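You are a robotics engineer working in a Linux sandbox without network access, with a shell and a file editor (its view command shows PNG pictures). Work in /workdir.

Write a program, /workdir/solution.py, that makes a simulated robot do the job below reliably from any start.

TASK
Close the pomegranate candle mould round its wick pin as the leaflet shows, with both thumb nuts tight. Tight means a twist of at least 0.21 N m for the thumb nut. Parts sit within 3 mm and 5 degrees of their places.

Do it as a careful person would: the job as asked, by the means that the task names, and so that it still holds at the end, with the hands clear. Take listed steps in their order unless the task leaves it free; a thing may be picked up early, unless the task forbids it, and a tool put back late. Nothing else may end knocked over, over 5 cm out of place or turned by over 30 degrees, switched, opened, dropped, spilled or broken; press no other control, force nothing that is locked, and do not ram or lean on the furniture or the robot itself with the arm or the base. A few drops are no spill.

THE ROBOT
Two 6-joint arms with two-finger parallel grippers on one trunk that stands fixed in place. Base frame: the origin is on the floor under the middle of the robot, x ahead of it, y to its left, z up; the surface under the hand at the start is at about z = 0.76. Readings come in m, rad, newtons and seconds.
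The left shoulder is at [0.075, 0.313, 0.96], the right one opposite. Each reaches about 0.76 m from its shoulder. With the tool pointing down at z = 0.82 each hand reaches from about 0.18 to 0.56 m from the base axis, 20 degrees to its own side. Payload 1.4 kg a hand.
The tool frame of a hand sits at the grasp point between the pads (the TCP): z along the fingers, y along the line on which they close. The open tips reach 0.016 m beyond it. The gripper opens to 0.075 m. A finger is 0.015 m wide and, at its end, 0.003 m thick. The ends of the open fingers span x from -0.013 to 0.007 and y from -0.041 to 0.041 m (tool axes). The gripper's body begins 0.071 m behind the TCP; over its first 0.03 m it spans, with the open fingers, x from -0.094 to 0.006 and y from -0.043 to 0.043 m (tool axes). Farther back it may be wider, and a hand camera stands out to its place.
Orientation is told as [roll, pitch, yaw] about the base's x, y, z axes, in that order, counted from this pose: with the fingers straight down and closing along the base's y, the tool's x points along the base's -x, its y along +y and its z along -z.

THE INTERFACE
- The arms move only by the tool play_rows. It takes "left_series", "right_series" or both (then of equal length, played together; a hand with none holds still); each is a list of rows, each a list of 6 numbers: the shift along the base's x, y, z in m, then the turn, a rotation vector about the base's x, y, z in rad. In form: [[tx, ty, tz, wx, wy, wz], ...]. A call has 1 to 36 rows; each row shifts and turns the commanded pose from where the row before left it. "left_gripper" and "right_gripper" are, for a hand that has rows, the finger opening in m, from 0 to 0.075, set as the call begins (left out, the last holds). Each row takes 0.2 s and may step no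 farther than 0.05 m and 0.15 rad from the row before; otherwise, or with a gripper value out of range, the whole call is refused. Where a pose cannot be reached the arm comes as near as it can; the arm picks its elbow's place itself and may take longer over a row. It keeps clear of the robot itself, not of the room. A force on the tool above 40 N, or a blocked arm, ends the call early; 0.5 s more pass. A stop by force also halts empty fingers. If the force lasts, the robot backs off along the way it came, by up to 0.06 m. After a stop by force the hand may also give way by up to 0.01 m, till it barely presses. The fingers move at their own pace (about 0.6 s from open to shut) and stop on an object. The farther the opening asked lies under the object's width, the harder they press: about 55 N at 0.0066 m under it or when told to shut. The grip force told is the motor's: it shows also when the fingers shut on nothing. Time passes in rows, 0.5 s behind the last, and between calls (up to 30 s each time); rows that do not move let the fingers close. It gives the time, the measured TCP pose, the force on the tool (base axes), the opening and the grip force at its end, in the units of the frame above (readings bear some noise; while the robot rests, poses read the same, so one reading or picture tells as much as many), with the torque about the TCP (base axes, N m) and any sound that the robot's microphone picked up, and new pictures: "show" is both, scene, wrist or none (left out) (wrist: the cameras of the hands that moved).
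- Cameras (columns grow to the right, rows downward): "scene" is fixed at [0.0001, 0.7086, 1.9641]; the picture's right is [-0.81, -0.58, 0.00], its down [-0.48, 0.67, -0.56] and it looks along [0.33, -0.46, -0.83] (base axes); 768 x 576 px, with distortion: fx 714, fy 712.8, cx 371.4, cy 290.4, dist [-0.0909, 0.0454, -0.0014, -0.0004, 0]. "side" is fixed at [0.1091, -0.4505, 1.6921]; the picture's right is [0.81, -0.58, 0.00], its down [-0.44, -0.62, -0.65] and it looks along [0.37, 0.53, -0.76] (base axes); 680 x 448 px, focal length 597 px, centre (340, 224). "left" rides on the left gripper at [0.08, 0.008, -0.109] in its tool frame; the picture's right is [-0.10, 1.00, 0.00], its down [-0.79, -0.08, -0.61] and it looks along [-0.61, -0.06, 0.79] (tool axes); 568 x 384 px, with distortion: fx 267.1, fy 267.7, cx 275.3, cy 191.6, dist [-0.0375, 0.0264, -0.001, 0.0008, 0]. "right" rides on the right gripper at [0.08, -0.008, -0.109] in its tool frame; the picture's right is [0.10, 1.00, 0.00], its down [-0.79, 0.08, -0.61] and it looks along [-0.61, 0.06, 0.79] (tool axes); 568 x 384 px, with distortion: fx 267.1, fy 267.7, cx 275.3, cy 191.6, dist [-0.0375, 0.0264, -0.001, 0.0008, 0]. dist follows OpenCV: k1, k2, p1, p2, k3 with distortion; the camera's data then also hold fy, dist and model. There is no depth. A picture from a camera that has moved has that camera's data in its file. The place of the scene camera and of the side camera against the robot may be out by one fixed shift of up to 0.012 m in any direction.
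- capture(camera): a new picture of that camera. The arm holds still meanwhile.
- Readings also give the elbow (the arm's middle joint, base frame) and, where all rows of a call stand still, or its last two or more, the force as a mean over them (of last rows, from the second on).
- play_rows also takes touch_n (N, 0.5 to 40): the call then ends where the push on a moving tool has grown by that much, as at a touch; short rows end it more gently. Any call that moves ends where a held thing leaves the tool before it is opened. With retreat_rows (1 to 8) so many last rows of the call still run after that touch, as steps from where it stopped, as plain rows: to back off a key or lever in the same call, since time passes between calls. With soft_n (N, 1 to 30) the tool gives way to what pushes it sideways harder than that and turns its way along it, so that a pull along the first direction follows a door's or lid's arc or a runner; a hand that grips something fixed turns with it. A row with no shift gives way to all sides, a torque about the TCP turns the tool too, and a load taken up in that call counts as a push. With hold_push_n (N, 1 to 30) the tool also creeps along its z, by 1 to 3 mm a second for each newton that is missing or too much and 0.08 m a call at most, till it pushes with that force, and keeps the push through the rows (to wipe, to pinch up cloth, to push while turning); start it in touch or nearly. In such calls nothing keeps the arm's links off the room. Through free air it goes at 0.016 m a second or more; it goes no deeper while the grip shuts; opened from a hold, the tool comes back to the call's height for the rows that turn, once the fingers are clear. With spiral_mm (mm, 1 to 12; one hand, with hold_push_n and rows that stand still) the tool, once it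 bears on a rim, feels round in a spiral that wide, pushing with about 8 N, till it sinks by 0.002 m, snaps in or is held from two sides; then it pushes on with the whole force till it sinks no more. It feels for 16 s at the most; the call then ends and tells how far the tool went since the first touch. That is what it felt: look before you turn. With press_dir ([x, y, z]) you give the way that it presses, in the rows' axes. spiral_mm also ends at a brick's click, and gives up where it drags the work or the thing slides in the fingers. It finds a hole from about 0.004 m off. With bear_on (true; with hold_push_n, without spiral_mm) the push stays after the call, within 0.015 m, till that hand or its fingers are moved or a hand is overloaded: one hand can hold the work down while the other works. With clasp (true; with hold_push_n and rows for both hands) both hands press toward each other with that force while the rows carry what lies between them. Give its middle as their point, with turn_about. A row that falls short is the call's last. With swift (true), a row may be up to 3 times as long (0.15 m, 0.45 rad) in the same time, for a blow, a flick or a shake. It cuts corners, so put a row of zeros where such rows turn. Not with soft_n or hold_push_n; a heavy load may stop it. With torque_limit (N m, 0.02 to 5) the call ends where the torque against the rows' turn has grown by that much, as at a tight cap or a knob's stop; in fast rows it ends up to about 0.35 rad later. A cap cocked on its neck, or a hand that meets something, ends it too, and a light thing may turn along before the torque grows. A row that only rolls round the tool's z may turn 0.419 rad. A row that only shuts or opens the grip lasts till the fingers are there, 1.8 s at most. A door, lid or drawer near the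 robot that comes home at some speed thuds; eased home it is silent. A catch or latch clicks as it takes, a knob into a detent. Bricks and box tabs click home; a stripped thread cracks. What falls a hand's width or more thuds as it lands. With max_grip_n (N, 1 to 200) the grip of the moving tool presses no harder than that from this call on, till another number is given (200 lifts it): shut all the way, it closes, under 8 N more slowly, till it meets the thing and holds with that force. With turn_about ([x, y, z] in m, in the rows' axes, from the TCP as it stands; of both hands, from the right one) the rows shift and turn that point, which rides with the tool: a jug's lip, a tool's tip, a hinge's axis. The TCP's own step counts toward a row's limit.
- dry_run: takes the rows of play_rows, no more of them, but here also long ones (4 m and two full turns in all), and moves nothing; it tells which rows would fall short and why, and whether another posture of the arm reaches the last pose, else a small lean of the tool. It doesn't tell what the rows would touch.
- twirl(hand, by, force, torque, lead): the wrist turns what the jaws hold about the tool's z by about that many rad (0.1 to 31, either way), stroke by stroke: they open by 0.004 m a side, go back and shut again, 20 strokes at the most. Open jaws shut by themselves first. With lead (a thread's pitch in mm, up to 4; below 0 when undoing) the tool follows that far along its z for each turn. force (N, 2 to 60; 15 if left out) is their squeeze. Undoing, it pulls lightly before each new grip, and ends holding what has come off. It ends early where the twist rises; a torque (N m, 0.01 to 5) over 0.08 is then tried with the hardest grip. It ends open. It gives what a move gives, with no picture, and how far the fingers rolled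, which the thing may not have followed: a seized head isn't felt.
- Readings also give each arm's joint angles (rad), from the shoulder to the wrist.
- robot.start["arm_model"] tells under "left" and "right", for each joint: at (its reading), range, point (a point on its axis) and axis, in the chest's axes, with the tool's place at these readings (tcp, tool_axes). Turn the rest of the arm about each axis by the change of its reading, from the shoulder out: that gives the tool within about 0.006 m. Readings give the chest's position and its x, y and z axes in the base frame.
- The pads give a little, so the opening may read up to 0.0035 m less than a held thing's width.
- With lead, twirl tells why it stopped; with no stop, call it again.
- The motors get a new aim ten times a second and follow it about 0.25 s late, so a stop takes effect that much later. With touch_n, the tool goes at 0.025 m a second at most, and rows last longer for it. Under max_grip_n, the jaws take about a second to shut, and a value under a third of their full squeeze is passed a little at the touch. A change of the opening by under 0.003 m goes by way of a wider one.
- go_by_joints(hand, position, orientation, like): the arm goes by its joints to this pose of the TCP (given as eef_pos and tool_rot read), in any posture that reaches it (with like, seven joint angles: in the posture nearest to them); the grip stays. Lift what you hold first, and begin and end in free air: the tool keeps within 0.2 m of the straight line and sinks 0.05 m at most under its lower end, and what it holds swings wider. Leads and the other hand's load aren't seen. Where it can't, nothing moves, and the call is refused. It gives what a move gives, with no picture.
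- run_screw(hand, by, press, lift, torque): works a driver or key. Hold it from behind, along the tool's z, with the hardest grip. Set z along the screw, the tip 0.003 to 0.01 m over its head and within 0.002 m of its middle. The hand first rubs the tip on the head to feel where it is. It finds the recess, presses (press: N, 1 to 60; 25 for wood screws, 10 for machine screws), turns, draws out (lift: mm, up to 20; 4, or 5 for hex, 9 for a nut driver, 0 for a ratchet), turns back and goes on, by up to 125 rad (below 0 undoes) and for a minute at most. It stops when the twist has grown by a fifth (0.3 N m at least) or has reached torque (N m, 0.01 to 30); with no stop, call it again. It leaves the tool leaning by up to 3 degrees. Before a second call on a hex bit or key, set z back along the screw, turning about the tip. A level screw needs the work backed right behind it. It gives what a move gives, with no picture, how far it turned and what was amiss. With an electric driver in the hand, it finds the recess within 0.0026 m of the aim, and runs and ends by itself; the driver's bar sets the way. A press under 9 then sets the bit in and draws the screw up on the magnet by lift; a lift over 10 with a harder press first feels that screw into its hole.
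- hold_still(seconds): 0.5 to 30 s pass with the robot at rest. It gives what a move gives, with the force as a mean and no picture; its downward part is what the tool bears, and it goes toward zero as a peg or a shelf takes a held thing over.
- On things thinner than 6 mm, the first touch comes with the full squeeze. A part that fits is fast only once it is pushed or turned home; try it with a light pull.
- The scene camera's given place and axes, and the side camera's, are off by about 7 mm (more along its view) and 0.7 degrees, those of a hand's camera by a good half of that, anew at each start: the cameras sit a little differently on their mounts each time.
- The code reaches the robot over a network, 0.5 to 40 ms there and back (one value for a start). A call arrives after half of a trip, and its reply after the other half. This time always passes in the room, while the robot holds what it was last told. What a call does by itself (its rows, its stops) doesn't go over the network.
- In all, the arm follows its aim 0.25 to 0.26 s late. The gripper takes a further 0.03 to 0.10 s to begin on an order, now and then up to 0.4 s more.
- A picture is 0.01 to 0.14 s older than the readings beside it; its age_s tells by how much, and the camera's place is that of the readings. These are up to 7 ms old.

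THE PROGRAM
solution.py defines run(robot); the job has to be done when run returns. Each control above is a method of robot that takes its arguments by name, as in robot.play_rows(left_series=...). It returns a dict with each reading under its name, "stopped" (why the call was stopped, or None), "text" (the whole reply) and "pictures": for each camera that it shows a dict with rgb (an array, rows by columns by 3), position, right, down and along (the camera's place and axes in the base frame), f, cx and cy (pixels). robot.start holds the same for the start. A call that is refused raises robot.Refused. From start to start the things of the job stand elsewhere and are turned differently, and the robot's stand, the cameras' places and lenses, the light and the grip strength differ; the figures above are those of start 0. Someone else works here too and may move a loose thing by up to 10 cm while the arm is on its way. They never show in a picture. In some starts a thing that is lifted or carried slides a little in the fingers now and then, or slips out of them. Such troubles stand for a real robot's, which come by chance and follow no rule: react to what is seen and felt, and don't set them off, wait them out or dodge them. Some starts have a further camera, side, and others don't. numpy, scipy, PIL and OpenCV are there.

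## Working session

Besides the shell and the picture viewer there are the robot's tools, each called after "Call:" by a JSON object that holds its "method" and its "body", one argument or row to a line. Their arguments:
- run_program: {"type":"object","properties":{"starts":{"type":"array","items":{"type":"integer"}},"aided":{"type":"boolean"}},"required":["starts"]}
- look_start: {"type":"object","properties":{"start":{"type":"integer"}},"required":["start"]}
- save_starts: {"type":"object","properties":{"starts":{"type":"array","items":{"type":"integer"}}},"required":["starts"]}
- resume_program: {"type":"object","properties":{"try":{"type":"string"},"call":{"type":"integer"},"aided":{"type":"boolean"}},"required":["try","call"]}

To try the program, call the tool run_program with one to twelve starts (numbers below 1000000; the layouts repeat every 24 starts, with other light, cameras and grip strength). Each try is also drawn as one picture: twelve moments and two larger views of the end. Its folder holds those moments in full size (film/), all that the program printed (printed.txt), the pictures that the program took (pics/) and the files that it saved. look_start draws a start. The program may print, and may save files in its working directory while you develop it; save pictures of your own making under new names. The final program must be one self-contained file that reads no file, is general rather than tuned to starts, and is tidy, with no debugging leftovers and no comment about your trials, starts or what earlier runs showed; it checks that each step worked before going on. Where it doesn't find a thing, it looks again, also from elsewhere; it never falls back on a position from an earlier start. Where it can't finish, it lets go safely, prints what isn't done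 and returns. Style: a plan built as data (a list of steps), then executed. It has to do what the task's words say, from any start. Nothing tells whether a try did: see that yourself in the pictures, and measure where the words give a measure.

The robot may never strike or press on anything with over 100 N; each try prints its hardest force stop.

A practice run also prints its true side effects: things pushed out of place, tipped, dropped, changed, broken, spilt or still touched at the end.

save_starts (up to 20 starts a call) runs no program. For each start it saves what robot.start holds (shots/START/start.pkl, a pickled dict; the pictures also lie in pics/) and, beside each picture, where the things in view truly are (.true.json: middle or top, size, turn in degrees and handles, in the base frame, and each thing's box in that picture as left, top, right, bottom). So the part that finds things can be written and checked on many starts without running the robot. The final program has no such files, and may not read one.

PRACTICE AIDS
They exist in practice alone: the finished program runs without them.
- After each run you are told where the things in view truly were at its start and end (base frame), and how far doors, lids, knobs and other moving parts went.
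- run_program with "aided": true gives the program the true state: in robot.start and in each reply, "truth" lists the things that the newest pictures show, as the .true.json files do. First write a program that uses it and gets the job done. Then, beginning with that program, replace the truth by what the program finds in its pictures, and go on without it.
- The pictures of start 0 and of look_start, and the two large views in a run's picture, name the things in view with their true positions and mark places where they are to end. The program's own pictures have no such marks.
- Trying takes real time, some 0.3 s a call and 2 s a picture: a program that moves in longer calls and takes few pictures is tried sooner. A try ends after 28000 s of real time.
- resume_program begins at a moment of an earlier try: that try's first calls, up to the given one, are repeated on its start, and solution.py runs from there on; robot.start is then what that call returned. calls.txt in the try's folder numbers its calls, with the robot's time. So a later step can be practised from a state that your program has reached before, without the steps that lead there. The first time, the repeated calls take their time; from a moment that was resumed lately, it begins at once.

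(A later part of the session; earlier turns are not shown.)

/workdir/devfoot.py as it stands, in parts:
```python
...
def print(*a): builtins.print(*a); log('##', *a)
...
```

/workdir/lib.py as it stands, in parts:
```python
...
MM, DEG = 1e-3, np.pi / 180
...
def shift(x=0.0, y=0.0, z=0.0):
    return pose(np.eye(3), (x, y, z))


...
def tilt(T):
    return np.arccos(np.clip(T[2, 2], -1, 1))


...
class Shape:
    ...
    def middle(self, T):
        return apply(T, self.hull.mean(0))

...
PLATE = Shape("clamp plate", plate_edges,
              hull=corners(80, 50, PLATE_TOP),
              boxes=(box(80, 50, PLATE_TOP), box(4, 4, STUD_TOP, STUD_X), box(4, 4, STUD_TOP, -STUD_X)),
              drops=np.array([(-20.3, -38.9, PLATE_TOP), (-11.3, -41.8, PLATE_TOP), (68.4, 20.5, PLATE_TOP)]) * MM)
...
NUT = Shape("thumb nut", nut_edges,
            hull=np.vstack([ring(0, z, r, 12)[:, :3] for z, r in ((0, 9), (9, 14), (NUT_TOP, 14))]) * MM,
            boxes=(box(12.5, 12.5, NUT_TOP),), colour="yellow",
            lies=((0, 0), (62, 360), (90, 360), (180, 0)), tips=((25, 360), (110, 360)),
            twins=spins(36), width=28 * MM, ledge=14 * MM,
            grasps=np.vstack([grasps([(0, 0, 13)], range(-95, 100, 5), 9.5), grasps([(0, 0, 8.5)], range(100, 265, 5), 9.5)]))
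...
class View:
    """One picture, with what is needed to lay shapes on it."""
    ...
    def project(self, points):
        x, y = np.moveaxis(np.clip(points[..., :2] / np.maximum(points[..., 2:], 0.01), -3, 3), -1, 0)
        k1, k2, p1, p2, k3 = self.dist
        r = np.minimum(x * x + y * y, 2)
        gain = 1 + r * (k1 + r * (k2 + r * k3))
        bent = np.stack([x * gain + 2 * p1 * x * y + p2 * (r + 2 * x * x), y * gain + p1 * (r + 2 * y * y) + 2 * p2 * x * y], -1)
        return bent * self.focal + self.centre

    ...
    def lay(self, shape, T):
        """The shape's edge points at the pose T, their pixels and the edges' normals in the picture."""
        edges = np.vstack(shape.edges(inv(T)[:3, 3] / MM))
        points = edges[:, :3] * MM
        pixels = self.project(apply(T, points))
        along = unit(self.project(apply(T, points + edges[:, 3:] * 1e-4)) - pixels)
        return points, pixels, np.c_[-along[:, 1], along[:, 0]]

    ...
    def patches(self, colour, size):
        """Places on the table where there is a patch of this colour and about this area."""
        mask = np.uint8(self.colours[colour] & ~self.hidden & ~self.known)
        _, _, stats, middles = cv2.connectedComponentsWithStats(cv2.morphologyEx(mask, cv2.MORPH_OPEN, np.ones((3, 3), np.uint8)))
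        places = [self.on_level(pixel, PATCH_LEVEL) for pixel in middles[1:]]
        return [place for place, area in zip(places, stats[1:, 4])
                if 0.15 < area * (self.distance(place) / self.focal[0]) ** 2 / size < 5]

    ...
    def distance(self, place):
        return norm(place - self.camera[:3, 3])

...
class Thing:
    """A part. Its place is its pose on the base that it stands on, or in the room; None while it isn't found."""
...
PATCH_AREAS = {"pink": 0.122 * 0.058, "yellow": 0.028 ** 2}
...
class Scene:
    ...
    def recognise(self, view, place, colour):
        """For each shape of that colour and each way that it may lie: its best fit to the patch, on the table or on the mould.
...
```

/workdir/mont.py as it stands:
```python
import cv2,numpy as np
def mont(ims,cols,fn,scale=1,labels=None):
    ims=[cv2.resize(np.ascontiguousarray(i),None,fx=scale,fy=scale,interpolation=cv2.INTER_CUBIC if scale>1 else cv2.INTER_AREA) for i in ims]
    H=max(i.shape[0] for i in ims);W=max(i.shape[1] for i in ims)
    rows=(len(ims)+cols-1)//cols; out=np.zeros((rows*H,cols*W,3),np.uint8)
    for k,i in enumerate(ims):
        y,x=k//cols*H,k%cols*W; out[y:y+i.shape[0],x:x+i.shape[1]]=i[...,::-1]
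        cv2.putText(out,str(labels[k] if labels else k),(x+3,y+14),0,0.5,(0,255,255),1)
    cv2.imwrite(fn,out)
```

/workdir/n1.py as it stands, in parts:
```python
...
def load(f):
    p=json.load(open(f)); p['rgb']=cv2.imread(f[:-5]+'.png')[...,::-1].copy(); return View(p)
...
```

```bash
cd /workdir && cat mo.py && python3 mo.py 038_start15 3 0.45 261 269 282 292 295 298 301 304 354 && sed -n 187,238p runs/038_start15/log.txt | cut -c1-170
```

```text
import sys,glob,cv2
from mont import mont
run=sorted(glob.glob('runs/'+sys.argv[1]+'*'),key=len)[0]; fs=sorted(glob.glob(run+'/o*.jpg'))
sel=[f for f in fs if len(sys.argv)<5 or any(k in f.split('/')[-1] for k in sys.argv[4:])]
mont([cv2.imread(f)[...,::-1] for f in sel],int(sys.argv[2]),'v/a.png',float(sys.argv[3]),[f.split('/')[-1][:-4] for f in sel])
[195] == STEP start the first thumb nut 395s
[195]  grasp thumb nut right lean15 [-2.5  0.  22.2] (0, 0.045) 1.5s
[198]  look r [ 556.4 -365.5  857. ]
[198]     thumb nut m0.82 s1.00 [-0.2  2.5 -0.1 -0.   0.3 -1.6] sur1.1 err[-0.4  2.9 -0.9] tilt 1.3/0
[199]   line z829.4 T lag[ 0.2  0.5 -0.8 -0.1 -0.1  0.2] F[0.1 0.5 1.3] Tz0.01 w44.6 e59
[201]  look r [ 556.1 -362.3  829.3]
[201]     MISS thumb nut m0.12 s1.00 sur0.9
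[201] ## To start the first thumb nut: the thumb nut isn't where it was.
[206]  look r [ 484.1 -352.5  911.9]
[206]     rec yellow [ 606.8 -342.9] pin0:0.00 thu0:0.78 thu62:0.58 thu90:0.58 thu180:0.46 0.3s
[209]  look r [ 592.5 -341.   890.5]
[209]     rec yellow [ 604.5 -336.8] pin0:0.00 thu0:0.80 thu62:0.54 thu90:0.58 thu180:0.43 0.5s
[209]     thumb nut m0.80 s1.00 [ 0.   0.   0.  -0.   1.2 -0. ] sur0.3 err[-0.6  3.8 -1.3] tilt 0.9/0
[209]  grasp thumb nut right lean25 [-3.5  2.  21.6] (0, 0.045) 1.2s
[212]  look r [ 599.8 -333.2  854.5]
[212]     thumb nut m0.79 s1.00 [ 0.1  0.9  0.2  1.2 -0.3  1.3] sur0.5 err[-0.5  4.3 -1.2] tilt 1.0/0
[213]   line z828.3 T lag[ 0.1 -0.6 -1.1 -0.2  0.2  0. ] F[ 0.6 -0.5  0.1] Tz0.00 w44.6 e52
[215]  look r [ 600.3 -335.3  828.3]
[215]     thumb nut m0.78 s1.00 [ 0.5 -1.5  0.5 -0.5 -1.   3. ] sur3.1 err[-0.6  2.9 -0.8] tilt 0.4/0
[216]   line z809.6 T lag[-0.1  0.5 -0.2 -0.   0.1 -0.2] F[ 0.8 -0.7  1.5] Tz0.03 w44.6 e56
[218]  look r [ 599.9 -335.5  809.5]
[218]     thumb nut m0.80 s1.00 [ 0.1  0.1  0.4 -0.5 -0.5 -0.3] sur0.9 err[-0.6  3.  -0.5] tilt 0.2/0
[219]   line z798.0 T lag[ 0.8  0.6  0.9 -0.  -0.1 -0.2] F[-2.4  0.7  1. ] Tz0.03 w44.6 e58
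[221]   line z789.6 T lag[ 0.3 -0.4 -0.5 -0.  -0.1 -0.3] F[-1.1 -0.1  0.3] Tz-0.01 w44.6 e59
[222]   grip w25.9
[223]   line z809.8  lag[-0.9 -0.5 -5.3  0.   0.2  0. ] F[ 0.2  0.6 -1.5] Tz0.04 w25.9 e57
[226]  look r [ 600.  -336.7  904.1]
[226]     held m0.73 [-0.1  0.   0.4 -0.1 -1.3  0. ] w25.9 err[ 0.   2.4 -0.1] tilt 1.2/0
[229]  look r [391.9 -43.1 903.2]
[229]     held m0.78 [ 0.8 -0.   2.2 -0.1 -1.3  0.1] w25.4 err[-3.3 -2.7  0.9] tilt 0.5/1
[229]     clamp pla m0.83 s0.75 [ 0.1 -0.9 -1.  -1.  -0.1  0.1] sur2.1 err[-1.4 -0.9 -0.5] tilt 0.0/0
[229]     upper mou m0.74 s0.96 [ 0.1  0.8 -0.1  0.7  0.3  0. ] sur1.7 err[-1.1 -0.1  0.1] tilt 0.2/0
[232]   line z885.7 T lag[ 0.1  0.5 -0.6  0.1  0.3 -0.1] F[ 0.  -0.1  0.6] Tz-0.03 w25.4 e87
[234]  look r [441.8 -74.  885.7]
[234]     held m0.79 [ 0.8 -0.   2.2 -0.1 -1.4  0. ] w25.4 err[-3.4 -0.6  0.3] tilt 0.3/1
[234]     clamp pla m0.78 s0.86 [-2.  -1.3 -1.2 -1.1 -0.5  0.2] sur4.3 err[-0.7 -0.3 -0.5] tilt 0.0/0
[234]     upper mou m0.72 s0.92 [ 0.4 -1.5  0.2 -1.  -0.5  0.2] sur3.3 err[-0.8  0.2  0.2] tilt 0.1/0
[235]   line z877.1 T lag[-0.8  0.4 -0.3  0.   0.   0.3] F[-0.6  0.1  0.9] Tz0.04 w25.4 e88
[237]   line z871.8 T lag[ 0.8  0.3  0.4 -0.  -0.1  0.3] F[-0.4 -0.1  0.7] Tz-0.03 w25.4 e88
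[238]   line z867.9  lag[-0.4 -0.9  4.6 -0.2  0.1  0.1] F[-2.  -2.4 10.1] Tz0.00 w25.4 e89
[238]  touch [0. 0.] [-1.1  0.4  6.5] entry 7
[239]   line z868.3  lag[-1.3 -0.5  4.9 -0.2  0.4  1.2] F[-3.5 -2.6  7.2] Tz0.06 w25.3 e85
[240]   line z869.5  lag[-0.8  0.3 -1.8 -0.3  0.6  0.7] F[-4.8 -3.8 -1.4] Tz0.04 w25.3 e84
[242]   line z870.3  lag[-1.1  0.3 -5.  -0.3  0.6  0.6] F[-0.7 -1.1 -6.3] Tz-0.01 w25.3 e84
[244]   line z869.0  lag[-1.2  0.2  0.7 -0.4  0.7  0.6] F[0.1 0.5 5.9] Tz0.02 w25.3 e84
[244]  resists True
[250]  look r [447.6 -68.5 901.5]
[250]     clamp pla m0.87 s0.81 [-0.   1.7 -0.5 -0.   0.5  0.2] sur2.4 err[-0.4 -0.4 -0.5] tilt 0.0/0
[250]     upper mou m0.78 s0.77 [-0.2  0.7  0.2  0.3 -0.  -0.1] sur1.5 err[-1.3 -0.6  0.2] tilt 0.1/0
[250]     thumb nut m0.81 s1.00 [-1.3  0.6  0.8  0.5  0.   0.2] sur1.1 err[-1.5 -0.5  0.5] tilt 0.2/0
[250]  confirm thumb nut True (array([46.4, -0.2, 84.5]), 'tilt0.2')
[250] == STEP start the second thumb nut 534s
```

View /workdir/v/a.png

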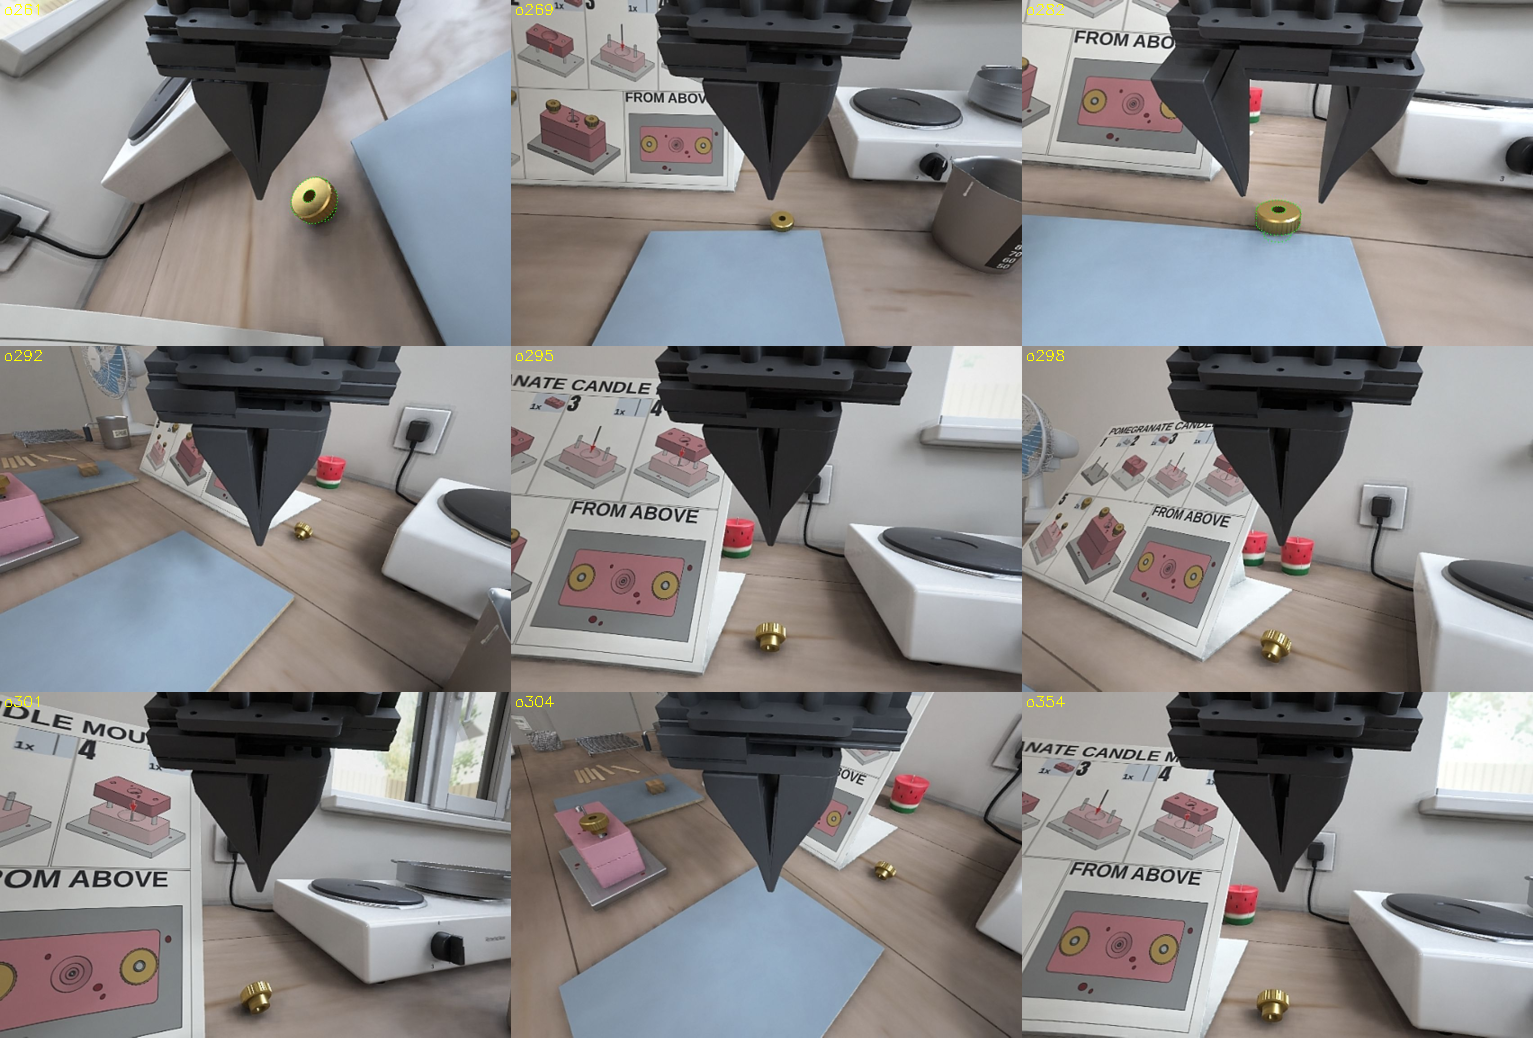

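```bash
cd /workdir && cat src/20_shapes.py
```

```text
# ---------------------------------------------------------------- the parts' shapes
# A part's frame has its origin in the middle of its underside and z upward. Its sizes are in mm.
# An edge is a row of points with their directions; which edges show depends on where the eye is.

PLATE_TOP, STUD_TOP, STUD_X = 14.0, 85.0, 46.2
LOWER_TOP, UPPER_TOP, CAVITY_FLOOR = 34.0, 30.0, 12.0
NUT_TOP, HOLDER_TOP, PIN_LENGTH = 18.0, 22.0, 85.0
END_OVER_END = shift(z=PIN_LENGTH * MM) @ turn(x=np.pi)


def line(a, b, count):
    a, b = np.array(a, float), np.array(b, float)
    return np.c_[a + np.linspace(0, 1, count)[:, None] * (b - a), np.tile(unit(b - a), (count, 1))]


def ring(x, z, radius, count, facing=None, least=0.0):
    """A level circle, or only the part of it whose outside faces the given way."""
    angle = np.arange(count) * 2 * np.pi / count
    out = np.c_[np.cos(angle), np.sin(angle), 0 * angle]
    edge = np.c_[(x, 0, z) + radius * out, -out[:, 1], out[:, 0], out[:, 2]]
    return edge if facing is None else edge[out[:, :2] @ unit(facing[:2]) > least]


def rim(length, width, z, corner, count, eye=None):
    """A level rectangle without its corners, or only the sides that the eye looks at."""
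    edges = [np.zeros((0, 6))]
    for sx, sy in ((1, 0), (-1, 0), (0, 1), (0, -1)):
        middle = np.array([sx * length, sy * width, z])
        half = np.array([sy * (length - corner), sx * (width - corner), 0])
        if eye is None or (eye - middle) @ (sx, sy, 0) > 0.2 * abs(eye[2] - z):
            edges.append(line(middle - half, middle + half, int(count * norm(half) / length) + 2))
    return np.vstack(edges)


def flanks(x, radius, low, high, eye, count):
    """The two outlines of an upright rod."""
    side = radius * unit([-eye[1], eye[0] - x])
    return np.vstack([line((x + s[0], s[1], low), (x + s[0], s[1], high), count) for s in (side, -side)])


def drum(radius, low, high, eye, count):
    """The whole outline of an upright cylinder."""
    top, bottom = ring(0, high, radius, count), ring(0, low, radius, count)
    facing = top[:, :2] @ eye[:2] > radius ** 2
    sides = flanks(0, radius, low + 2, high - 2, eye, int(4.5 * norm(unit(eye)[:2])))
    return np.vstack([top[facing != (eye[2] > high)], bottom[facing != (eye[2] < low)], sides])


def plate_edges(eye):
    edges = [rim(80, 49.8, PLATE_TOP, 4, 26)]
    for x in (STUD_X, -STUD_X):
        to_eye = eye - (x, 0, 0)
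        edges += [flanks(x, 3.9, PLATE_TOP + 2, STUD_TOP - 3, eye, 19), ring(x, STUD_TOP - 1, 3.4, 12, -to_eye, 0.3),
                  ring(x, PLATE_TOP, 3.9, 12, to_eye, 0.3)]
    return edges


def half_edges(eye, top, middle):
    return [rim(61.1, 29, top, 6, 26), rim(61.1, 29, 0.8, 6, 14, eye), ring(STUD_X, top, 4.65, 20),
            ring(-STUD_X, top, 4.65, 20), ring(0, top, middle, int(middle + 24))]


def in_sight(edge, radius, low, high, eye):
    """The points of the edge that an upright cylinder doesn't hide."""
    probes = edge[:, :3] + np.arange(2, 30, 2)[:, None, None] * unit(eye - edge[:, :3])
    return edge[~((norm(probes[..., :2], axis=2) < radius) & (probes[..., 2] > low) & (probes[..., 2] < high)).any(0)]


def nut_edges(eye):
    head, boss = [drum(14, 8.9, NUT_TOP - 1, eye, 40)], [drum(9, 0, 8.9, eye, 24)]
    if unit(eye - (0, 0, NUT_TOP))[2] > 0.15:
        head.append(ring(0, NUT_TOP, 4.25, 16))
    if unit(eye)[2] < -0.15:
        head.append(ring(0, 8.9, 13.3, 40, eye, 0.2))
        boss += [ring(0, 0, 8.7, 24, eye, 0.2), ring(0, 0, 4.25, 16)]
    return [in_sight(np.vstack(head), 9.5, 0, 8.9, eye), in_sight(np.vstack(boss), 15, 8.9, NUT_TOP, eye)]


def holder_edges(eye):
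    return [rim(16, 16, HOLDER_TOP, 2, 10), rim(16, 16, 0, 2, 8, eye), ring(0, HOLDER_TOP, 2.8, 12, eye, -0.6)]


def pin_edges(eye):
    return [flanks(0, 1.45, 2, PIN_LENGTH - 2, eye, 28), ring(0, 0.3, 1.2, 24, eye, 0.8),
            ring(0, PIN_LENGTH - 0.3, 1.2, 24, -eye, 0.8)]


def box(length, width, top, x=0.0):
    return np.array([(x - length, -width, 0), (x + length, width, top)]) * MM


def corners(length, width, top):
    return np.array([(x, y, z) for x in (length, -length) for y in (width, -width) for z in (0, top)]) * MM


def grasps(places, leans, reach, yaws=(0,)):
    """The hand's poses in a part's frame: the point so far beyond the TCP lies at one of the places."""
    return np.array([hand_pose(np.array(place) * MM, yaw, lean * DEG) @ shift(z=-reach * MM)
                     for place in places for yaw in yaws for lean in leans])


@dataclass(eq=False)
class Shape:
    name: str
    edges: object
    hull: object = None  # corners of a convex body round it
    boxes: tuple = ()  # the room that it takes up
    drops: object = ()  # wax drops on it
    colour: str = ""
    lies: tuple = ((0, 360),)  # ways to lie on a table: its tilt, and after what turn it looks the same again
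    tips: tuple = ()  # likewise, ways to be let go so that it tips over into one of those
    twins: object = None  # turns that map it on itself
    grasps: object = None
    width: float = 0.0
    ledge: float = None  # how far beyond its middle there is a rim that a fingertip can draw it by
    screens: tuple = ()  # what stands round it: poses in its frame, each with a box

    def middle(self, T):
        return apply(T, self.hull.mean(0))

    def rests(self, lie, every):
        """Poses in which it lies that way on the level z = 0, its middle over the origin, every so many degrees."""
        lean, period = lie
        points = apply(turn(y=lean * DEG), self.hull)
        resting = shift(-points[:, 0].mean(), 0, -points[:, 2].min()) @ turn(y=lean * DEG)
        return np.array([turn(z=yaw * DEG) @ resting for yaw in range(0, max(period, 1), every)])


def half_grasps(top):
    places = [(x, 0, top - depth) for x, depth in ((0, 11), (-14, 11), (14, 11), (0, 4), (-20, 4), (20, 4))]
    return grasps(places, LEANS, 0, (0, np.pi))


def pin_grasps():
    """Grasps for the pin as it stands, and with the very tips as it lies."""
    lying = [grasps([(0, 0, 70)], (lean - 90, lean + 90), 15 + 7 * np.tan(abs(lean) * DEG)) for lean in LEANS]
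    return np.vstack([grasps([(0, 0, 55)], range(5, 50, 5), 0), *lying])


LEANS = range(-30, 50, 5)
PLATE = Shape("clamp plate", plate_edges,
              hull=corners(80, 50, PLATE_TOP),
              boxes=(box(80, 50, PLATE_TOP), box(4, 4, STUD_TOP, STUD_X), box(4, 4, STUD_TOP, -STUD_X)),
              drops=np.array([(-20.3, -38.9, PLATE_TOP), (-11.3, -41.8, PLATE_TOP), (68.4, 20.5, PLATE_TOP)]) * MM)
LOWER = Shape("lower mould half", lambda eye: half_edges(eye, LOWER_TOP, 23),
              hull=corners(61, 29, LOWER_TOP), boxes=(box(61, 29, LOWER_TOP),), colour="pink",
              lies=((0, 180),), twins=spins(2), width=58 * MM, ledge=-23 * MM, grasps=half_grasps(LOWER_TOP))
UPPER = Shape("upper mould half", lambda eye: half_edges(eye, UPPER_TOP, 12.2),
              hull=corners(61, 29, UPPER_TOP), boxes=(box(61, 29, UPPER_TOP),), colour="pink",
              drops=np.array([(18.2, -11.8, UPPER_TOP), (22.1, -18.9, UPPER_TOP), (-17.1, 14.3, UPPER_TOP)]) * MM,
              twins=spins(1), width=58 * MM, ledge=-12 * MM, grasps=half_grasps(UPPER_TOP + 1))
NUT = Shape("thumb nut", nut_edges,
            hull=np.vstack([ring(0, z, r, 12)[:, :3] for z, r in ((0, 9), (9, 14), (NUT_TOP, 14))]) * MM,
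            boxes=(box(12.5, 12.5, NUT_TOP),), colour="yellow",
            lies=((0, 0), (62, 360), (90, 360), (180, 0)), tips=((25, 360), (110, 360)),
            twins=spins(36), width=28 * MM, ledge=14 * MM,
            grasps=np.vstack([grasps([(0, 0, 13)], range(-95, 100, 5), 9.5), grasps([(0, 0, 8.5)], range(100, 265, 5), 9.5)]))
HOLDER = Shape("pin holder", holder_edges,
               hull=corners(16, 16, HOLDER_TOP), boxes=(box(16, 16, HOLDER_TOP),), colour="yellow", lies=((0, 90),))
PIN = Shape("wick pin", pin_edges,
            hull=corners(1.1, 1.1, PIN_LENGTH), boxes=(box(1.5, 1.5, PIN_LENGTH),), lies=((90, 180),),
            twins=np.vstack([spins(36), spins(36) @ END_OVER_END]), width=3 * MM, grasps=pin_grasps())

# The hand, in the tool's frame. A finger's y counts from its pad.
FINGER = np.array([(7, 2, 16), (7, 25, -54), (7, 0, 16), (7, 0, -75), (-6, 2, 16), (-60, 20, -46), (-6, 0, 16), (-60, 0, -46),
                   (7, 25, -75), (-80, 0, -75), (-80, 22, -75)]) * MM
FINGER_EDGES = (((7, 24.6, -55.6), (6, 7.7, -12), 0.3, 12), ((6, 7.7, -12), (7.8, 1.1, 16), 0.1, 10),
                ((-56.2, 2.3, -42.8), (-5.4, -0.4, 15.6), 0.3, 14), ((-5.4, -0.4, 15.6), (7.8, 1.1, 16), 0.2, 5))
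PALM = np.array([(x, y, z) for x in (9, -94) for y in (46, -46) for z in (-66, -100)]) * MM
CAMERA_AT, CAMERA_SIZE = np.array([80, 0, -109]) * MM, 40 * MM


def both_fingers(points, opening):
    return [(np.asarray(points) + (0, opening / 2, 0)) * (1, side, 1) for side in (1, -1)]


def finger_shape(opening):
    edges = [line(a + first * (b - a), a + 0.9 * (b - a), count)
             for *ends, first, count in FINGER_EDGES for a, b in both_fingers(ends, opening / MM)]
    return Shape("fingers", lambda eye: edges)


def hand_body(opening):
    """Points all over the underside of the hand, and how far each should keep from things."""
    fingers = [np.linspace(finger[i], finger[i + 1], 14) for finger in both_fingers(FINGER, opening) for i in (0, 2, 4, 6)]
    palm = np.linspace(np.linspace(PALM[0], PALM[2], 9), np.linspace(PALM[4], PALM[6], 9), 9)
    fingers, palm = np.vstack(fingers), np.vstack(palm)
    return np.vstack([fingers, palm, CAMERA_AT]), np.r_[np.zeros(len(fingers)), np.full(len(palm), 5 * MM), CAMERA_SIZE]
```

```bash
cd /workdir && cat src/30_vision.py; cat n4.py n1.py
```

```text
# ---------------------------------------------------------------- seeing

Fit = namedtuple("Fit", "pose info match seen")  # pose in the camera, its information, share of edges found, share in view
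NO_FIT = Fit(np.eye(4), np.zeros((6, 6)), 0.0, 0.0)
GOOD_MATCH, SURE_MATCH, PIN_SHOWS = 0.42, 0.6, 0.32
PATCH_LEVEL = TABLE + 18 * MM  # about the middle of a part that lies on the table
SWELL = 0.15 * MM  # how much wider or narrower than its shape a part may look


def unscreened(shape, points, eye):
    """Which of the shape's points the things round it leave in sight of the eye."""
    clear = np.ones(len(points), bool)
    for T, ends in shape.screens:
        start = apply(inv(T), eye)
        near, far = np.sort((ends[:, None] - start) / (apply(inv(T), points) - start + 1e-9), 0)
        clear &= near.max(1) > np.minimum(far.min(1), 0.98)
    return clear


def ridge_between(left, middle, right):
    """From 0 to 1: how clearly the middle colours differ from those to both sides in the same way."""
    contrast = np.sqrt(np.maximum(((middle - left) * (middle - right)).sum(-1), 0))
    return contrast / (contrast + 15)


class View:
    """One picture, with what is needed to lay shapes on it."""

    def __init__(self, picture):
        self.rgb = picture["rgb"]
        self.size = np.array(self.rgb.shape[1::-1])
        self.focal = np.array([picture["f"], picture.get("fy", picture["f"])])
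        self.centre = np.array([picture["cx"], picture["cy"]])
        self.dist = np.array(picture.get("dist", np.zeros(5)), float)
        axes = np.array([picture[name] for name in ("right", "down", "along")]).T
        self.camera = pose(Rotation.from_matrix(axes).as_matrix(), picture["position"])
        self.hidden, self.known = np.zeros((2, *self.rgb.shape[:2]), bool)
        smooth = cv2.GaussianBlur(self.rgb.astype(np.float32), (0, 0), 0.7)
        self.smooth = smooth = smooth * 130 / max(np.median(smooth[self.size[1] // 2:]), 30)
        gx, gy = self.slopes = [cv2.Scharr(smooth, -1, dx, 1 - dx) / 32 for dx in (1, 0)]
        grain = np.dstack([(gx * gx - gy * gy).sum(2), 2 * (gx * gy).sum(2)]) / ((gx * gx + gy * gy).sum(2, keepdims=True) + 50)
        self.grains = {0: grain}
        red, green, blue = np.log(smooth + 12).transpose(2, 0, 1)
        pink, yellow = (tint - np.median(tint) for tint in (red + blue - 2 * green, (red + green) / 2 - blue))
        self.colours = {"pink": pink > 0.16, "yellow": (yellow - pink > 0.25) & (yellow > 0.12)}
        self.drops = self.find_drops(red - green, pink)

    @staticmethod
    def find_drops(redness, pink):
        """Middles of the small spots that are redder than all round them."""
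        lift = cv2.morphologyEx(redness, cv2.MORPH_TOPHAT, cv2.getStructuringElement(cv2.MORPH_ELLIPSE, (21, 21)))
        peak = cv2.dilate(lift, np.ones((7, 7), np.uint8))
        count, labels, stats, _ = cv2.connectedComponentsWithStats(np.uint8((lift > 0.6 * peak) & (lift > 0.16) & (pink > 0.12)))
        rows, columns = np.nonzero(labels)
        label, weight = labels[rows, columns], (lift - 0.55 * peak)[rows, columns]
        sums = [np.bincount(label, weight * value, count) for value in (columns, rows, 1)]
        small = (stats[:, 2:4].max(1) < 20) & (sums[2] > 0)
        return np.c_[sums[0], sums[1]][small] / sums[2][small, None]

    def project(self, points):
        x, y = np.moveaxis(np.clip(points[..., :2] / np.maximum(points[..., 2:], 0.01), -3, 3), -1, 0)
        k1, k2, p1, p2, k3 = self.dist
        r = np.minimum(x * x + y * y, 2)
        gain = 1 + r * (k1 + r * (k2 + r * k3))
        bent = np.stack([x * gain + 2 * p1 * x * y + p2 * (r + 2 * x * x), y * gain + p1 * (r + 2 * y * y) + 2 * p2 * x * y], -1)
        return bent * self.focal + self.centre

    def ray(self, pixel):
        point = np.r_[(pixel - self.centre) / self.focal, 1]
        for _ in range(4):
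            point[:2] += (pixel - self.project(point)) / self.focal
        return unit(point)

    def on_level(self, pixel, height):
        """The place in the room at this height that the pixel shows."""
        way = self.camera[:3, :3] @ self.ray(pixel)
        return self.camera[:3, 3] + way * (height - self.camera[2, 3]) / min(way[2], -0.05)

    def outline(self, hulls, margin):
        """A mask of convex bodies that are given in the camera's frame."""
        mask = np.zeros(self.hidden.shape, np.uint8)
        for hull in hulls:
            cv2.fillConvexPoly(mask, cv2.convexHull(np.round(self.project(hull)).astype(np.int32)), 1)
        return cv2.dilate(mask, np.ones((2 * margin + 1,) * 2, np.uint8)) > 0

    def at(self, image, pixels):
        columns, rows = np.moveaxis(np.clip(np.round(pixels).astype(int), 0, self.size - 1), -1, 0)
        return image[rows, columns]

    def free(self, pixels):
        return ((pixels > 2) & (pixels < self.size - 3)).all(-1) & ~self.at(self.hidden, pixels)

    def shown(self, shape, T, points):
        seen = apply(T, points)
        return self.free(self.project(seen)) & (seen[:, 2] > 0.03) & unscreened(shape, points, inv(T)[:3, 3])

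    def motion(self, T, points):
        """How the points' pixels move with a small step of the pose T, and as the shape swells round its z."""
        x, y, z = apply(T, points).T
        lens = np.zeros((len(points), 2, 3))
        lens[:, 0, 0], lens[:, 1, 1], lens[:, 0, 2], lens[:, 1, 2] = 1 / z, 1 / z, -x / z ** 2, -y / z ** 2
        lens = lens * self.focal[:, None] @ T[:3, :3]
        return np.concatenate([lens, np.cross(points[:, None], lens), lens[..., :2] @ points[:, :2, None]], 2)

    def lay(self, shape, T):
        """The shape's edge points at the pose T, their pixels and the edges' normals in the picture."""
        edges = np.vstack(shape.edges(inv(T)[:3, 3] / MM))
        points = edges[:, :3] * MM
        pixels = self.project(apply(T, points))
        along = unit(self.project(apply(T, points + edges[:, 3:] * 1e-4)) - pixels)
        return points, pixels, np.c_[-along[:, 1], along[:, 0]]

    def edges_near(self, pixels, normals, reach):
        """Along each normal: where the picture has edges that run the right way, and how clear they are."""
        steps = np.arange(-reach - 0.5, reach + 0.6, 0.5)
        probes = np.float32(pixels[:, None] + steps[:, None] * normals[:, None])
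        gx, gy = (cv2.remap(slope, probes, None, cv2.INTER_CUBIC, borderMode=cv2.BORDER_REPLICATE) for slope in self.slopes)
        nx, ny = normals.T[:, :, None, None]
        across, along = norm(gx * nx + gy * ny, axis=2), norm(gy * nx - gx * ny, axis=2)
        before, here, after = across[:, :-2], across[:, 1:-1], across[:, 2:]
        fine = np.clip(0.5 * (before - after) / (before - 2 * here + after - 1e-6), -0.5, 0.5)
        clear = np.maximum(here ** 2 - 2 * along[:, 1:-1] ** 2, 0) / (here ** 2 + 25) * ((here > before) & (here >= after))
        return steps[1:-1] + 0.5 * fine, clear * (1 + np.minimum(here, 40) / 40) / 2

    def fit(self, shape, guess, prior, reach):
        """The pose near the guess at which the shape's edges and wax drops lie best on the picture."""
        T, drops = guess, np.reshape(shape.drops, (-1, 3))
        for width in (reach, max(reach / 2, 2), 2):
            points, pixels, normals = self.lay(shape, T)
            shown, spots = self.shown(shape, T, points), drops[self.shown(shape, T, drops)]
            if shown.sum() < 10:
                return NO_FIT
            places, clear = self.edges_near(pixels[shown], normals[shown], width)
            slope = np.einsum("ni,nij->nj", normals[shown], self.motion(T, points[shown]))
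            gaps, spot_slope = self.drops - self.project(apply(T, spots))[:, None], self.motion(T, spots)
            step, drift = np.zeros(7), np.r_[step_between(guess, T), 0]
            held = block_diag(prior, (norm(points[:, :2], axis=1).max() / SWELL) ** 2)
            for blur in np.geomspace(width / 2, max(width / 6, 0.5), 6):
                like = clear * np.exp(-0.5 * ((places - (slope @ step)[:, None]) / blur) ** 2)
                share = like / (like.sum(1, keepdims=True) + 0.15)
                spot_like = np.exp(-0.25 * ((gaps - (spot_slope @ step)[:, None]) ** 2).sum(2) / blur ** 2)
                spot_share = 10 * spot_like / (spot_like.sum(1, keepdims=True) + 0.1)
                info = slope.T * share.sum(1) @ slope + np.einsum("n,nij,nik->jk", spot_share.sum(1), spot_slope, spot_slope)
                pull = slope.T @ (share * places).sum(1) + np.einsum("nm,nmi,nij->j", spot_share, gaps, spot_slope)
                noise = (2 * blur) ** 2
                step = np.linalg.solve(info / noise + held, pull / noise - held @ drift)
            T = nudged(T, step[:6])
        info = info[:6, :6] - np.outer(info[6, :6], info[6, :6]) / (info[6, 6] + held[6, 6])
        match = (share.sum() + spot_share.sum()) / (shown.sum() + 10 * len(spots))
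        return Fit(T, info, match, shown.sum() / max(unscreened(shape, points, inv(T)[:3, 3]).sum(), 10))

    def patches(self, colour, size):
        """Places on the table where there is a patch of this colour and about this area."""
        mask = np.uint8(self.colours[colour] & ~self.hidden & ~self.known)
        _, _, stats, middles = cv2.connectedComponentsWithStats(cv2.morphologyEx(mask, cv2.MORPH_OPEN, np.ones((3, 3), np.uint8)))
        places = [self.on_level(pixel, PATCH_LEVEL) for pixel in middles[1:]]
        return [place for place, area in zip(places, stats[1:, 4])
                if 0.15 < area * (self.distance(place) / self.focal[0]) ** 2 / size < 5]

    def lying_pins(self, place):
        """Level poses round the place, the clearest first, where a line of the pin's length is lighter or of another hue."""
        reach, length = 120, int(PIN_LENGTH)
        size, found = 2 * reach + 1, []
        grid = np.c_[np.mgrid[:size, :size].reshape(2, -1).T - reach, np.zeros(size ** 2)] * MM
        pixels = np.float32(self.project(apply(inv(self.camera), place + grid))).reshape(size, size, 2)
        tints = np.log(cv2.remap(self.smooth, pixels, None, cv2.INTER_LINEAR) + 12)
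        light = tints.mean(2, keepdims=True)
        from_above = np.dstack([light, 4 * (tints - light)]), np.float32(self.free(pixels))
        for angle in np.arange(0, 180, 2.0):
            turning = cv2.getRotationMatrix2D((reach, reach), -angle, 1)
            image, shown = (cv2.blur(cv2.warpAffine(layer, turning, (size, size)), (1, 5)) for layer in from_above)
            left, right = np.roll(image, 4, 1), np.roll(image, -4, 1)
            change = np.maximum(image - (left + right) / 2, (0, -9, -9, -9))
            contrast = np.maximum(norm(change, axis=2) - norm(left - right, axis=2) / 2, 0)
            rod = cv2.dilate(contrast / (contrast + 0.08), np.ones((1, 2)))
            rod = cv2.blur(np.where(cv2.erode(shown, np.ones((1, 9))) > 0.9, rod, 0.15), (1, length // 4))
            body = np.array([np.roll(rod, round(length * part / 8), 0) for part in (-3, -1, 1, 3)])
            ends = np.array([np.roll(cv2.dilate(rod, np.ones((1, 9))), round(length * part / 8), 0) for part in (-5.4, 5.4)])
            score = (body.mean(0) + body.min(0)) / 2 - (ends.mean(0) + ends.max(0)) / 2
            x, y = np.subtract(np.unravel_index(score.argmax(), score.shape), reach) * MM
            found.append((score.max(), shift(*place) @ turn(z=angle * DEG) @ shift(x - length / 2 * MM, y) @ turn(y=np.pi / 2)))
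        return [T for score, T in sorted(found, key=lambda item: -item[0]) if score > PIN_SHOWS]

    def standing_pin(self, T, leans):
        """For each lean of a pin that stands at the pose T: how much its upper half differs from both sides of it."""
        heights = np.arange(44, PIN_LENGTH - 1) * MM
        axes = np.c_[leans, np.ones(len(leans))][:, None] * (heights[:, None] - 5 * MM) + (0, 0, 5 * MM)
        aside = unit(np.cross((0, 0, 1), inv(T)[:3, 3])) * MM
        pixels = [np.float32(self.project(apply(T, axes + step * aside))) for step in (-2.6, -0.7, 0.7, 2.6)]
        left, *inner, right = (cv2.remap(self.smooth, row, None, cv2.INTER_CUBIC) for row in pixels)
        return (ridge_between(left, np.mean(inner, 0), right) * self.free(pixels[1])).mean(1)

    def distance(self, place):
        return norm(place - self.camera[:3, 3])

    def slide(self, shape, T):
        """The pose T, slid over the picture to where the grain suits its edges best, and a score for that."""
        points, pixels, normals = (values[::2] for values in self.lay(shape, T))
        stride = int(np.clip(np.ptp(pixels, axis=0).max() / 60, 0, 3)) + 1
        if stride not in self.grains:
            self.grains[stride] = cv2.GaussianBlur(self.grains[0], (0, 0), 0.5 + 0.6 * stride)
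        slides = np.mgrid[-12:13, -12:13].reshape(2, -1).T * stride
        probes, (nx, ny) = pixels + slides[:, None], normals.T
        suits = (self.at(self.grains[stride], probes) * np.c_[nx * nx - ny * ny, 2 * nx * ny]).sum(2)
        scores = (suits * self.free(probes) * unscreened(shape, points, inv(T)[:3, 3])).mean(1) * stride ** 0.5
        middle = shape.middle(T)
        way = self.ray(self.project(middle) + slides[scores.argmax()])
        return scores.max(), shift(*way * middle[2] / way[2] - middle) @ T

    def search(self, shape, guesses, tries=8):
        """The best fit that the most promising of many rough poses in the room lead to."""
        ranked = sorted((self.slide(shape, inv(self.camera) @ T) for T in guesses), key=lambda item: -item[0])
        fits = [self.fit(shape, T, stiffness(10, 5), 7) for _, T in ranked[:tries]]
        ways = spins(2 if len(shape.drops) else 1)
        fits = [self.fit(shape, fit.pose @ way, stiffness(10, 5), 2) for fit in fits if fit.match for way in ways]
        fits = [fit for fit in fits if fit.seen > 0.4 and self.coloured(shape, fit.pose) > 0.55]
        return max(fits, key=lambda fit: fit.match, default=NO_FIT)

    def coloured(self, shape, T):
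        """How much more of the shape's picture has its colour than of the band round it."""
        if not shape.colour:
            return 1.0
        inside, near, far = (self.outline([apply(T, shape.hull)], margin) & ~self.hidden for margin in (0, 2, 7))
        band, colour = far & ~near & ~self.known, self.colours[shape.colour]
        return (colour & inside).sum() / (inside.sum() + 1) - (colour & band).sum() / (band.sum() + 1)
from n1 import *
import sys
np.set_printoptions(precision=0,suppress=True,linewidth=200)
lens0={s:pose(Rotation.from_matrix(np.array([(k*0.10,1,0),(-0.79,k*0.08,-0.61),(-0.61,k*0.06,0.79)]).T).as_matrix(),(0.08,-k*0.008,-0.109)) for s,k in (('right',1),('left',-1))}
class S(Scene):
    def __init__(s): s.plate=Thing(PLATE); s.plate.place=shift(.44,.02,.76); s.things=[]
s=S()
for run,lo,hi in [(a.split(':')[0],*map(int,a.split(':')[1:])) for a in sys.argv[1:]]:
  for f in sorted(glob.glob(f'runs/{run}/pics/*_[lr]*.json'),key=lambda f:int(f.split('/')[-1].split('_')[0])):
    n=int(f.split('/')[-1].split('_')[0]); side=f.split('_')[-1][:-5]
    if not lo<=n<=hi: continue
    v=load(f); v.hidden=v.outline([apply(inv(lens0[side]),h) for h in both_fingers(FINGER,.06)+[PALM]],3)
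    for c in PATCH_AREAS:
        for p in v.patches(c,PATCH_AREAS[c]):
            if .74<p[0]<.86 and abs(p[1])<.6 and v.distance(p)<.42:
                fits=s.recognise(v,p,c); k,fit=max(fits.items(),key=lambda i:i[1].match)
                if fit.match>.3: print(run[-3:],n,side[0],c,p[:2]/MM,'d%.2f'%v.distance(p),k[0].name,k[1][0],'%.2f'%fit.match,k[0].middle(v.camera@fit.pose)/MM)
import sys,glob,json,cv2,numpy as np
from lib import *
from mont import mont
def load(f):
    p=json.load(open(f)); p['rgb']=cv2.imread(f[:-5]+'.png')[...,::-1].copy(); return View(p)
if __name__=='__main__':
    run,lo,hi=sys.argv[1],int(sys.argv[2]),int(sys.argv[3]); P=np.array(list(map(float,sys.argv[4:7])))
    ims,tags=[],[]
    for f in sorted(glob.glob(f'runs/{run}/pics/*_[lr]*.json'),key=lambda f:int(f.split('/')[-1].split('_')[0])):
        n=int(f.split('/')[-1].split('_')[0])
        if not lo<=n<=hi: continue
        v=load(f); c=apply(inv(v.camera),P); u=v.project(c)
        if c[2]<.05 or norm(c)>.45 or (u<0).any() or (u>v.size).any(): continue
        im=v.rgb.copy(); cv2.circle(im,tuple(u.astype(int)),30,(0,255,0),1)
        ims.append(im[::-1,::-1].copy()); tags.append('%d d%.2f'%(n,norm(c)))
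    print(tags); mont(ims[:12],4,'v/a.png',.68,tags[:12])
```

```bash
cd /workdir && cat > r1.py <<'E'
import sys,pickle,cv2,numpy as np
from lib import *
from mont import mont
np.set_printoptions(precision=1,suppress=True,linewidth=200)
class S(Scene):
    def __init__(s): s.plate=Thing(PLATE); s.plate.place=shift(.44,.02,.76); s.things=[]
s=S()
def loadv(f):
    d=pickle.load(open(f,'rb')); v=View(d['p']); v.camera=d['cam']; v.hidden=d['hidden']; return v,d['truth']
def over(v,sh,T,c,r=36,k=6):
    u=v.project(sh.middle(T)).astype(int); P,px,n=v.lay(sh,T)
    im=cv2.copyMakeBorder(v.rgb,r,r,r,r,0)[u[1]:u[1]+2*r,u[0]:u[0]+2*r]; im=cv2.resize(im,None,fx=k,fy=k,interpolation=cv2.INTER_CUBIC); a=im.copy()
    for q in px: cv2.circle(im,tuple(((q-u+r+.5)*k).astype(int)),2,c,-1)
    return a[::-1,::-1].copy(),im[::-1,::-1].copy()
if __name__=='__main__':
    ims,tags=[],[]
    for n in sys.argv[2:]:
        v,tr=loadv(f'runs/{sys.argv[1]}/v{n}.pkl')
        t=[t for t in tr if t['name']=='thumb nut' and t['centre'][0]>.7][0]; print(t)
        p=min(v.patches('yellow',PATCH_AREAS['yellow']),key=lambda p:norm(p-t['centre']))
        fits=s.recognise(v,p,'yellow'); k,f=max(fits.items(),key=lambda i:i[1].match)
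        T=v.camera@f.pose; print(n,k[1],'%.2f'%f.match,NUT.middle(T)/MM,'tilt',tilt(T)/DEG,'dist',v.distance(p))
        ims+=over(v,NUT,f.pose,(0,255,0)); tags+=[n,'%.2f'%f.match]
    mont(ims,4,'v/a.png',.85,tags)
E
python3 r1.py 038_start15 295 298 301 354
```

```text
{'name': 'thumb nut', 'centre': [0.737, -0.31, 0.772], 'size': [0.028, 0.027, 0.018], 'yaw': -85.0, 'tilt': 62, 'foot_top_z': [0.756, 0.788]}
295 (62, 360) 0.50 [ 733.9 -308.4  769.5] tilt 60.95480895981217 dist 0.23823323929058568
{'name': 'thumb nut', 'centre': [0.737, -0.31, 0.772], 'size': [0.028, 0.027, 0.018], 'yaw': -85.0, 'tilt': 62, 'foot_top_z': [0.756, 0.788]}
298 (62, 360) 0.50 [ 733.8 -306.1  770.6] tilt 61.23685278379295 dist 0.23795701187909746
{'name': 'thumb nut', 'centre': [0.737, -0.31, 0.772], 'size': [0.028, 0.027, 0.018], 'yaw': -85.0, 'tilt': 62, 'foot_top_z': [0.756, 0.788]}
301 (62, 360) 0.45 [ 732.1 -305.9  772.5] tilt 60.68459951644438 dist 0.23705996324650322
{'name': 'thumb nut', 'centre': [0.737, -0.31, 0.772], 'size': [0.028, 0.027, 0.018], 'yaw': -85.0, 'tilt': 62, 'foot_top_z': [0.756, 0.788]}
354 (62, 360) 0.49 [ 733.2 -308.1  769.4] tilt 61.37720592635623 dist 0.2340411195276756
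```

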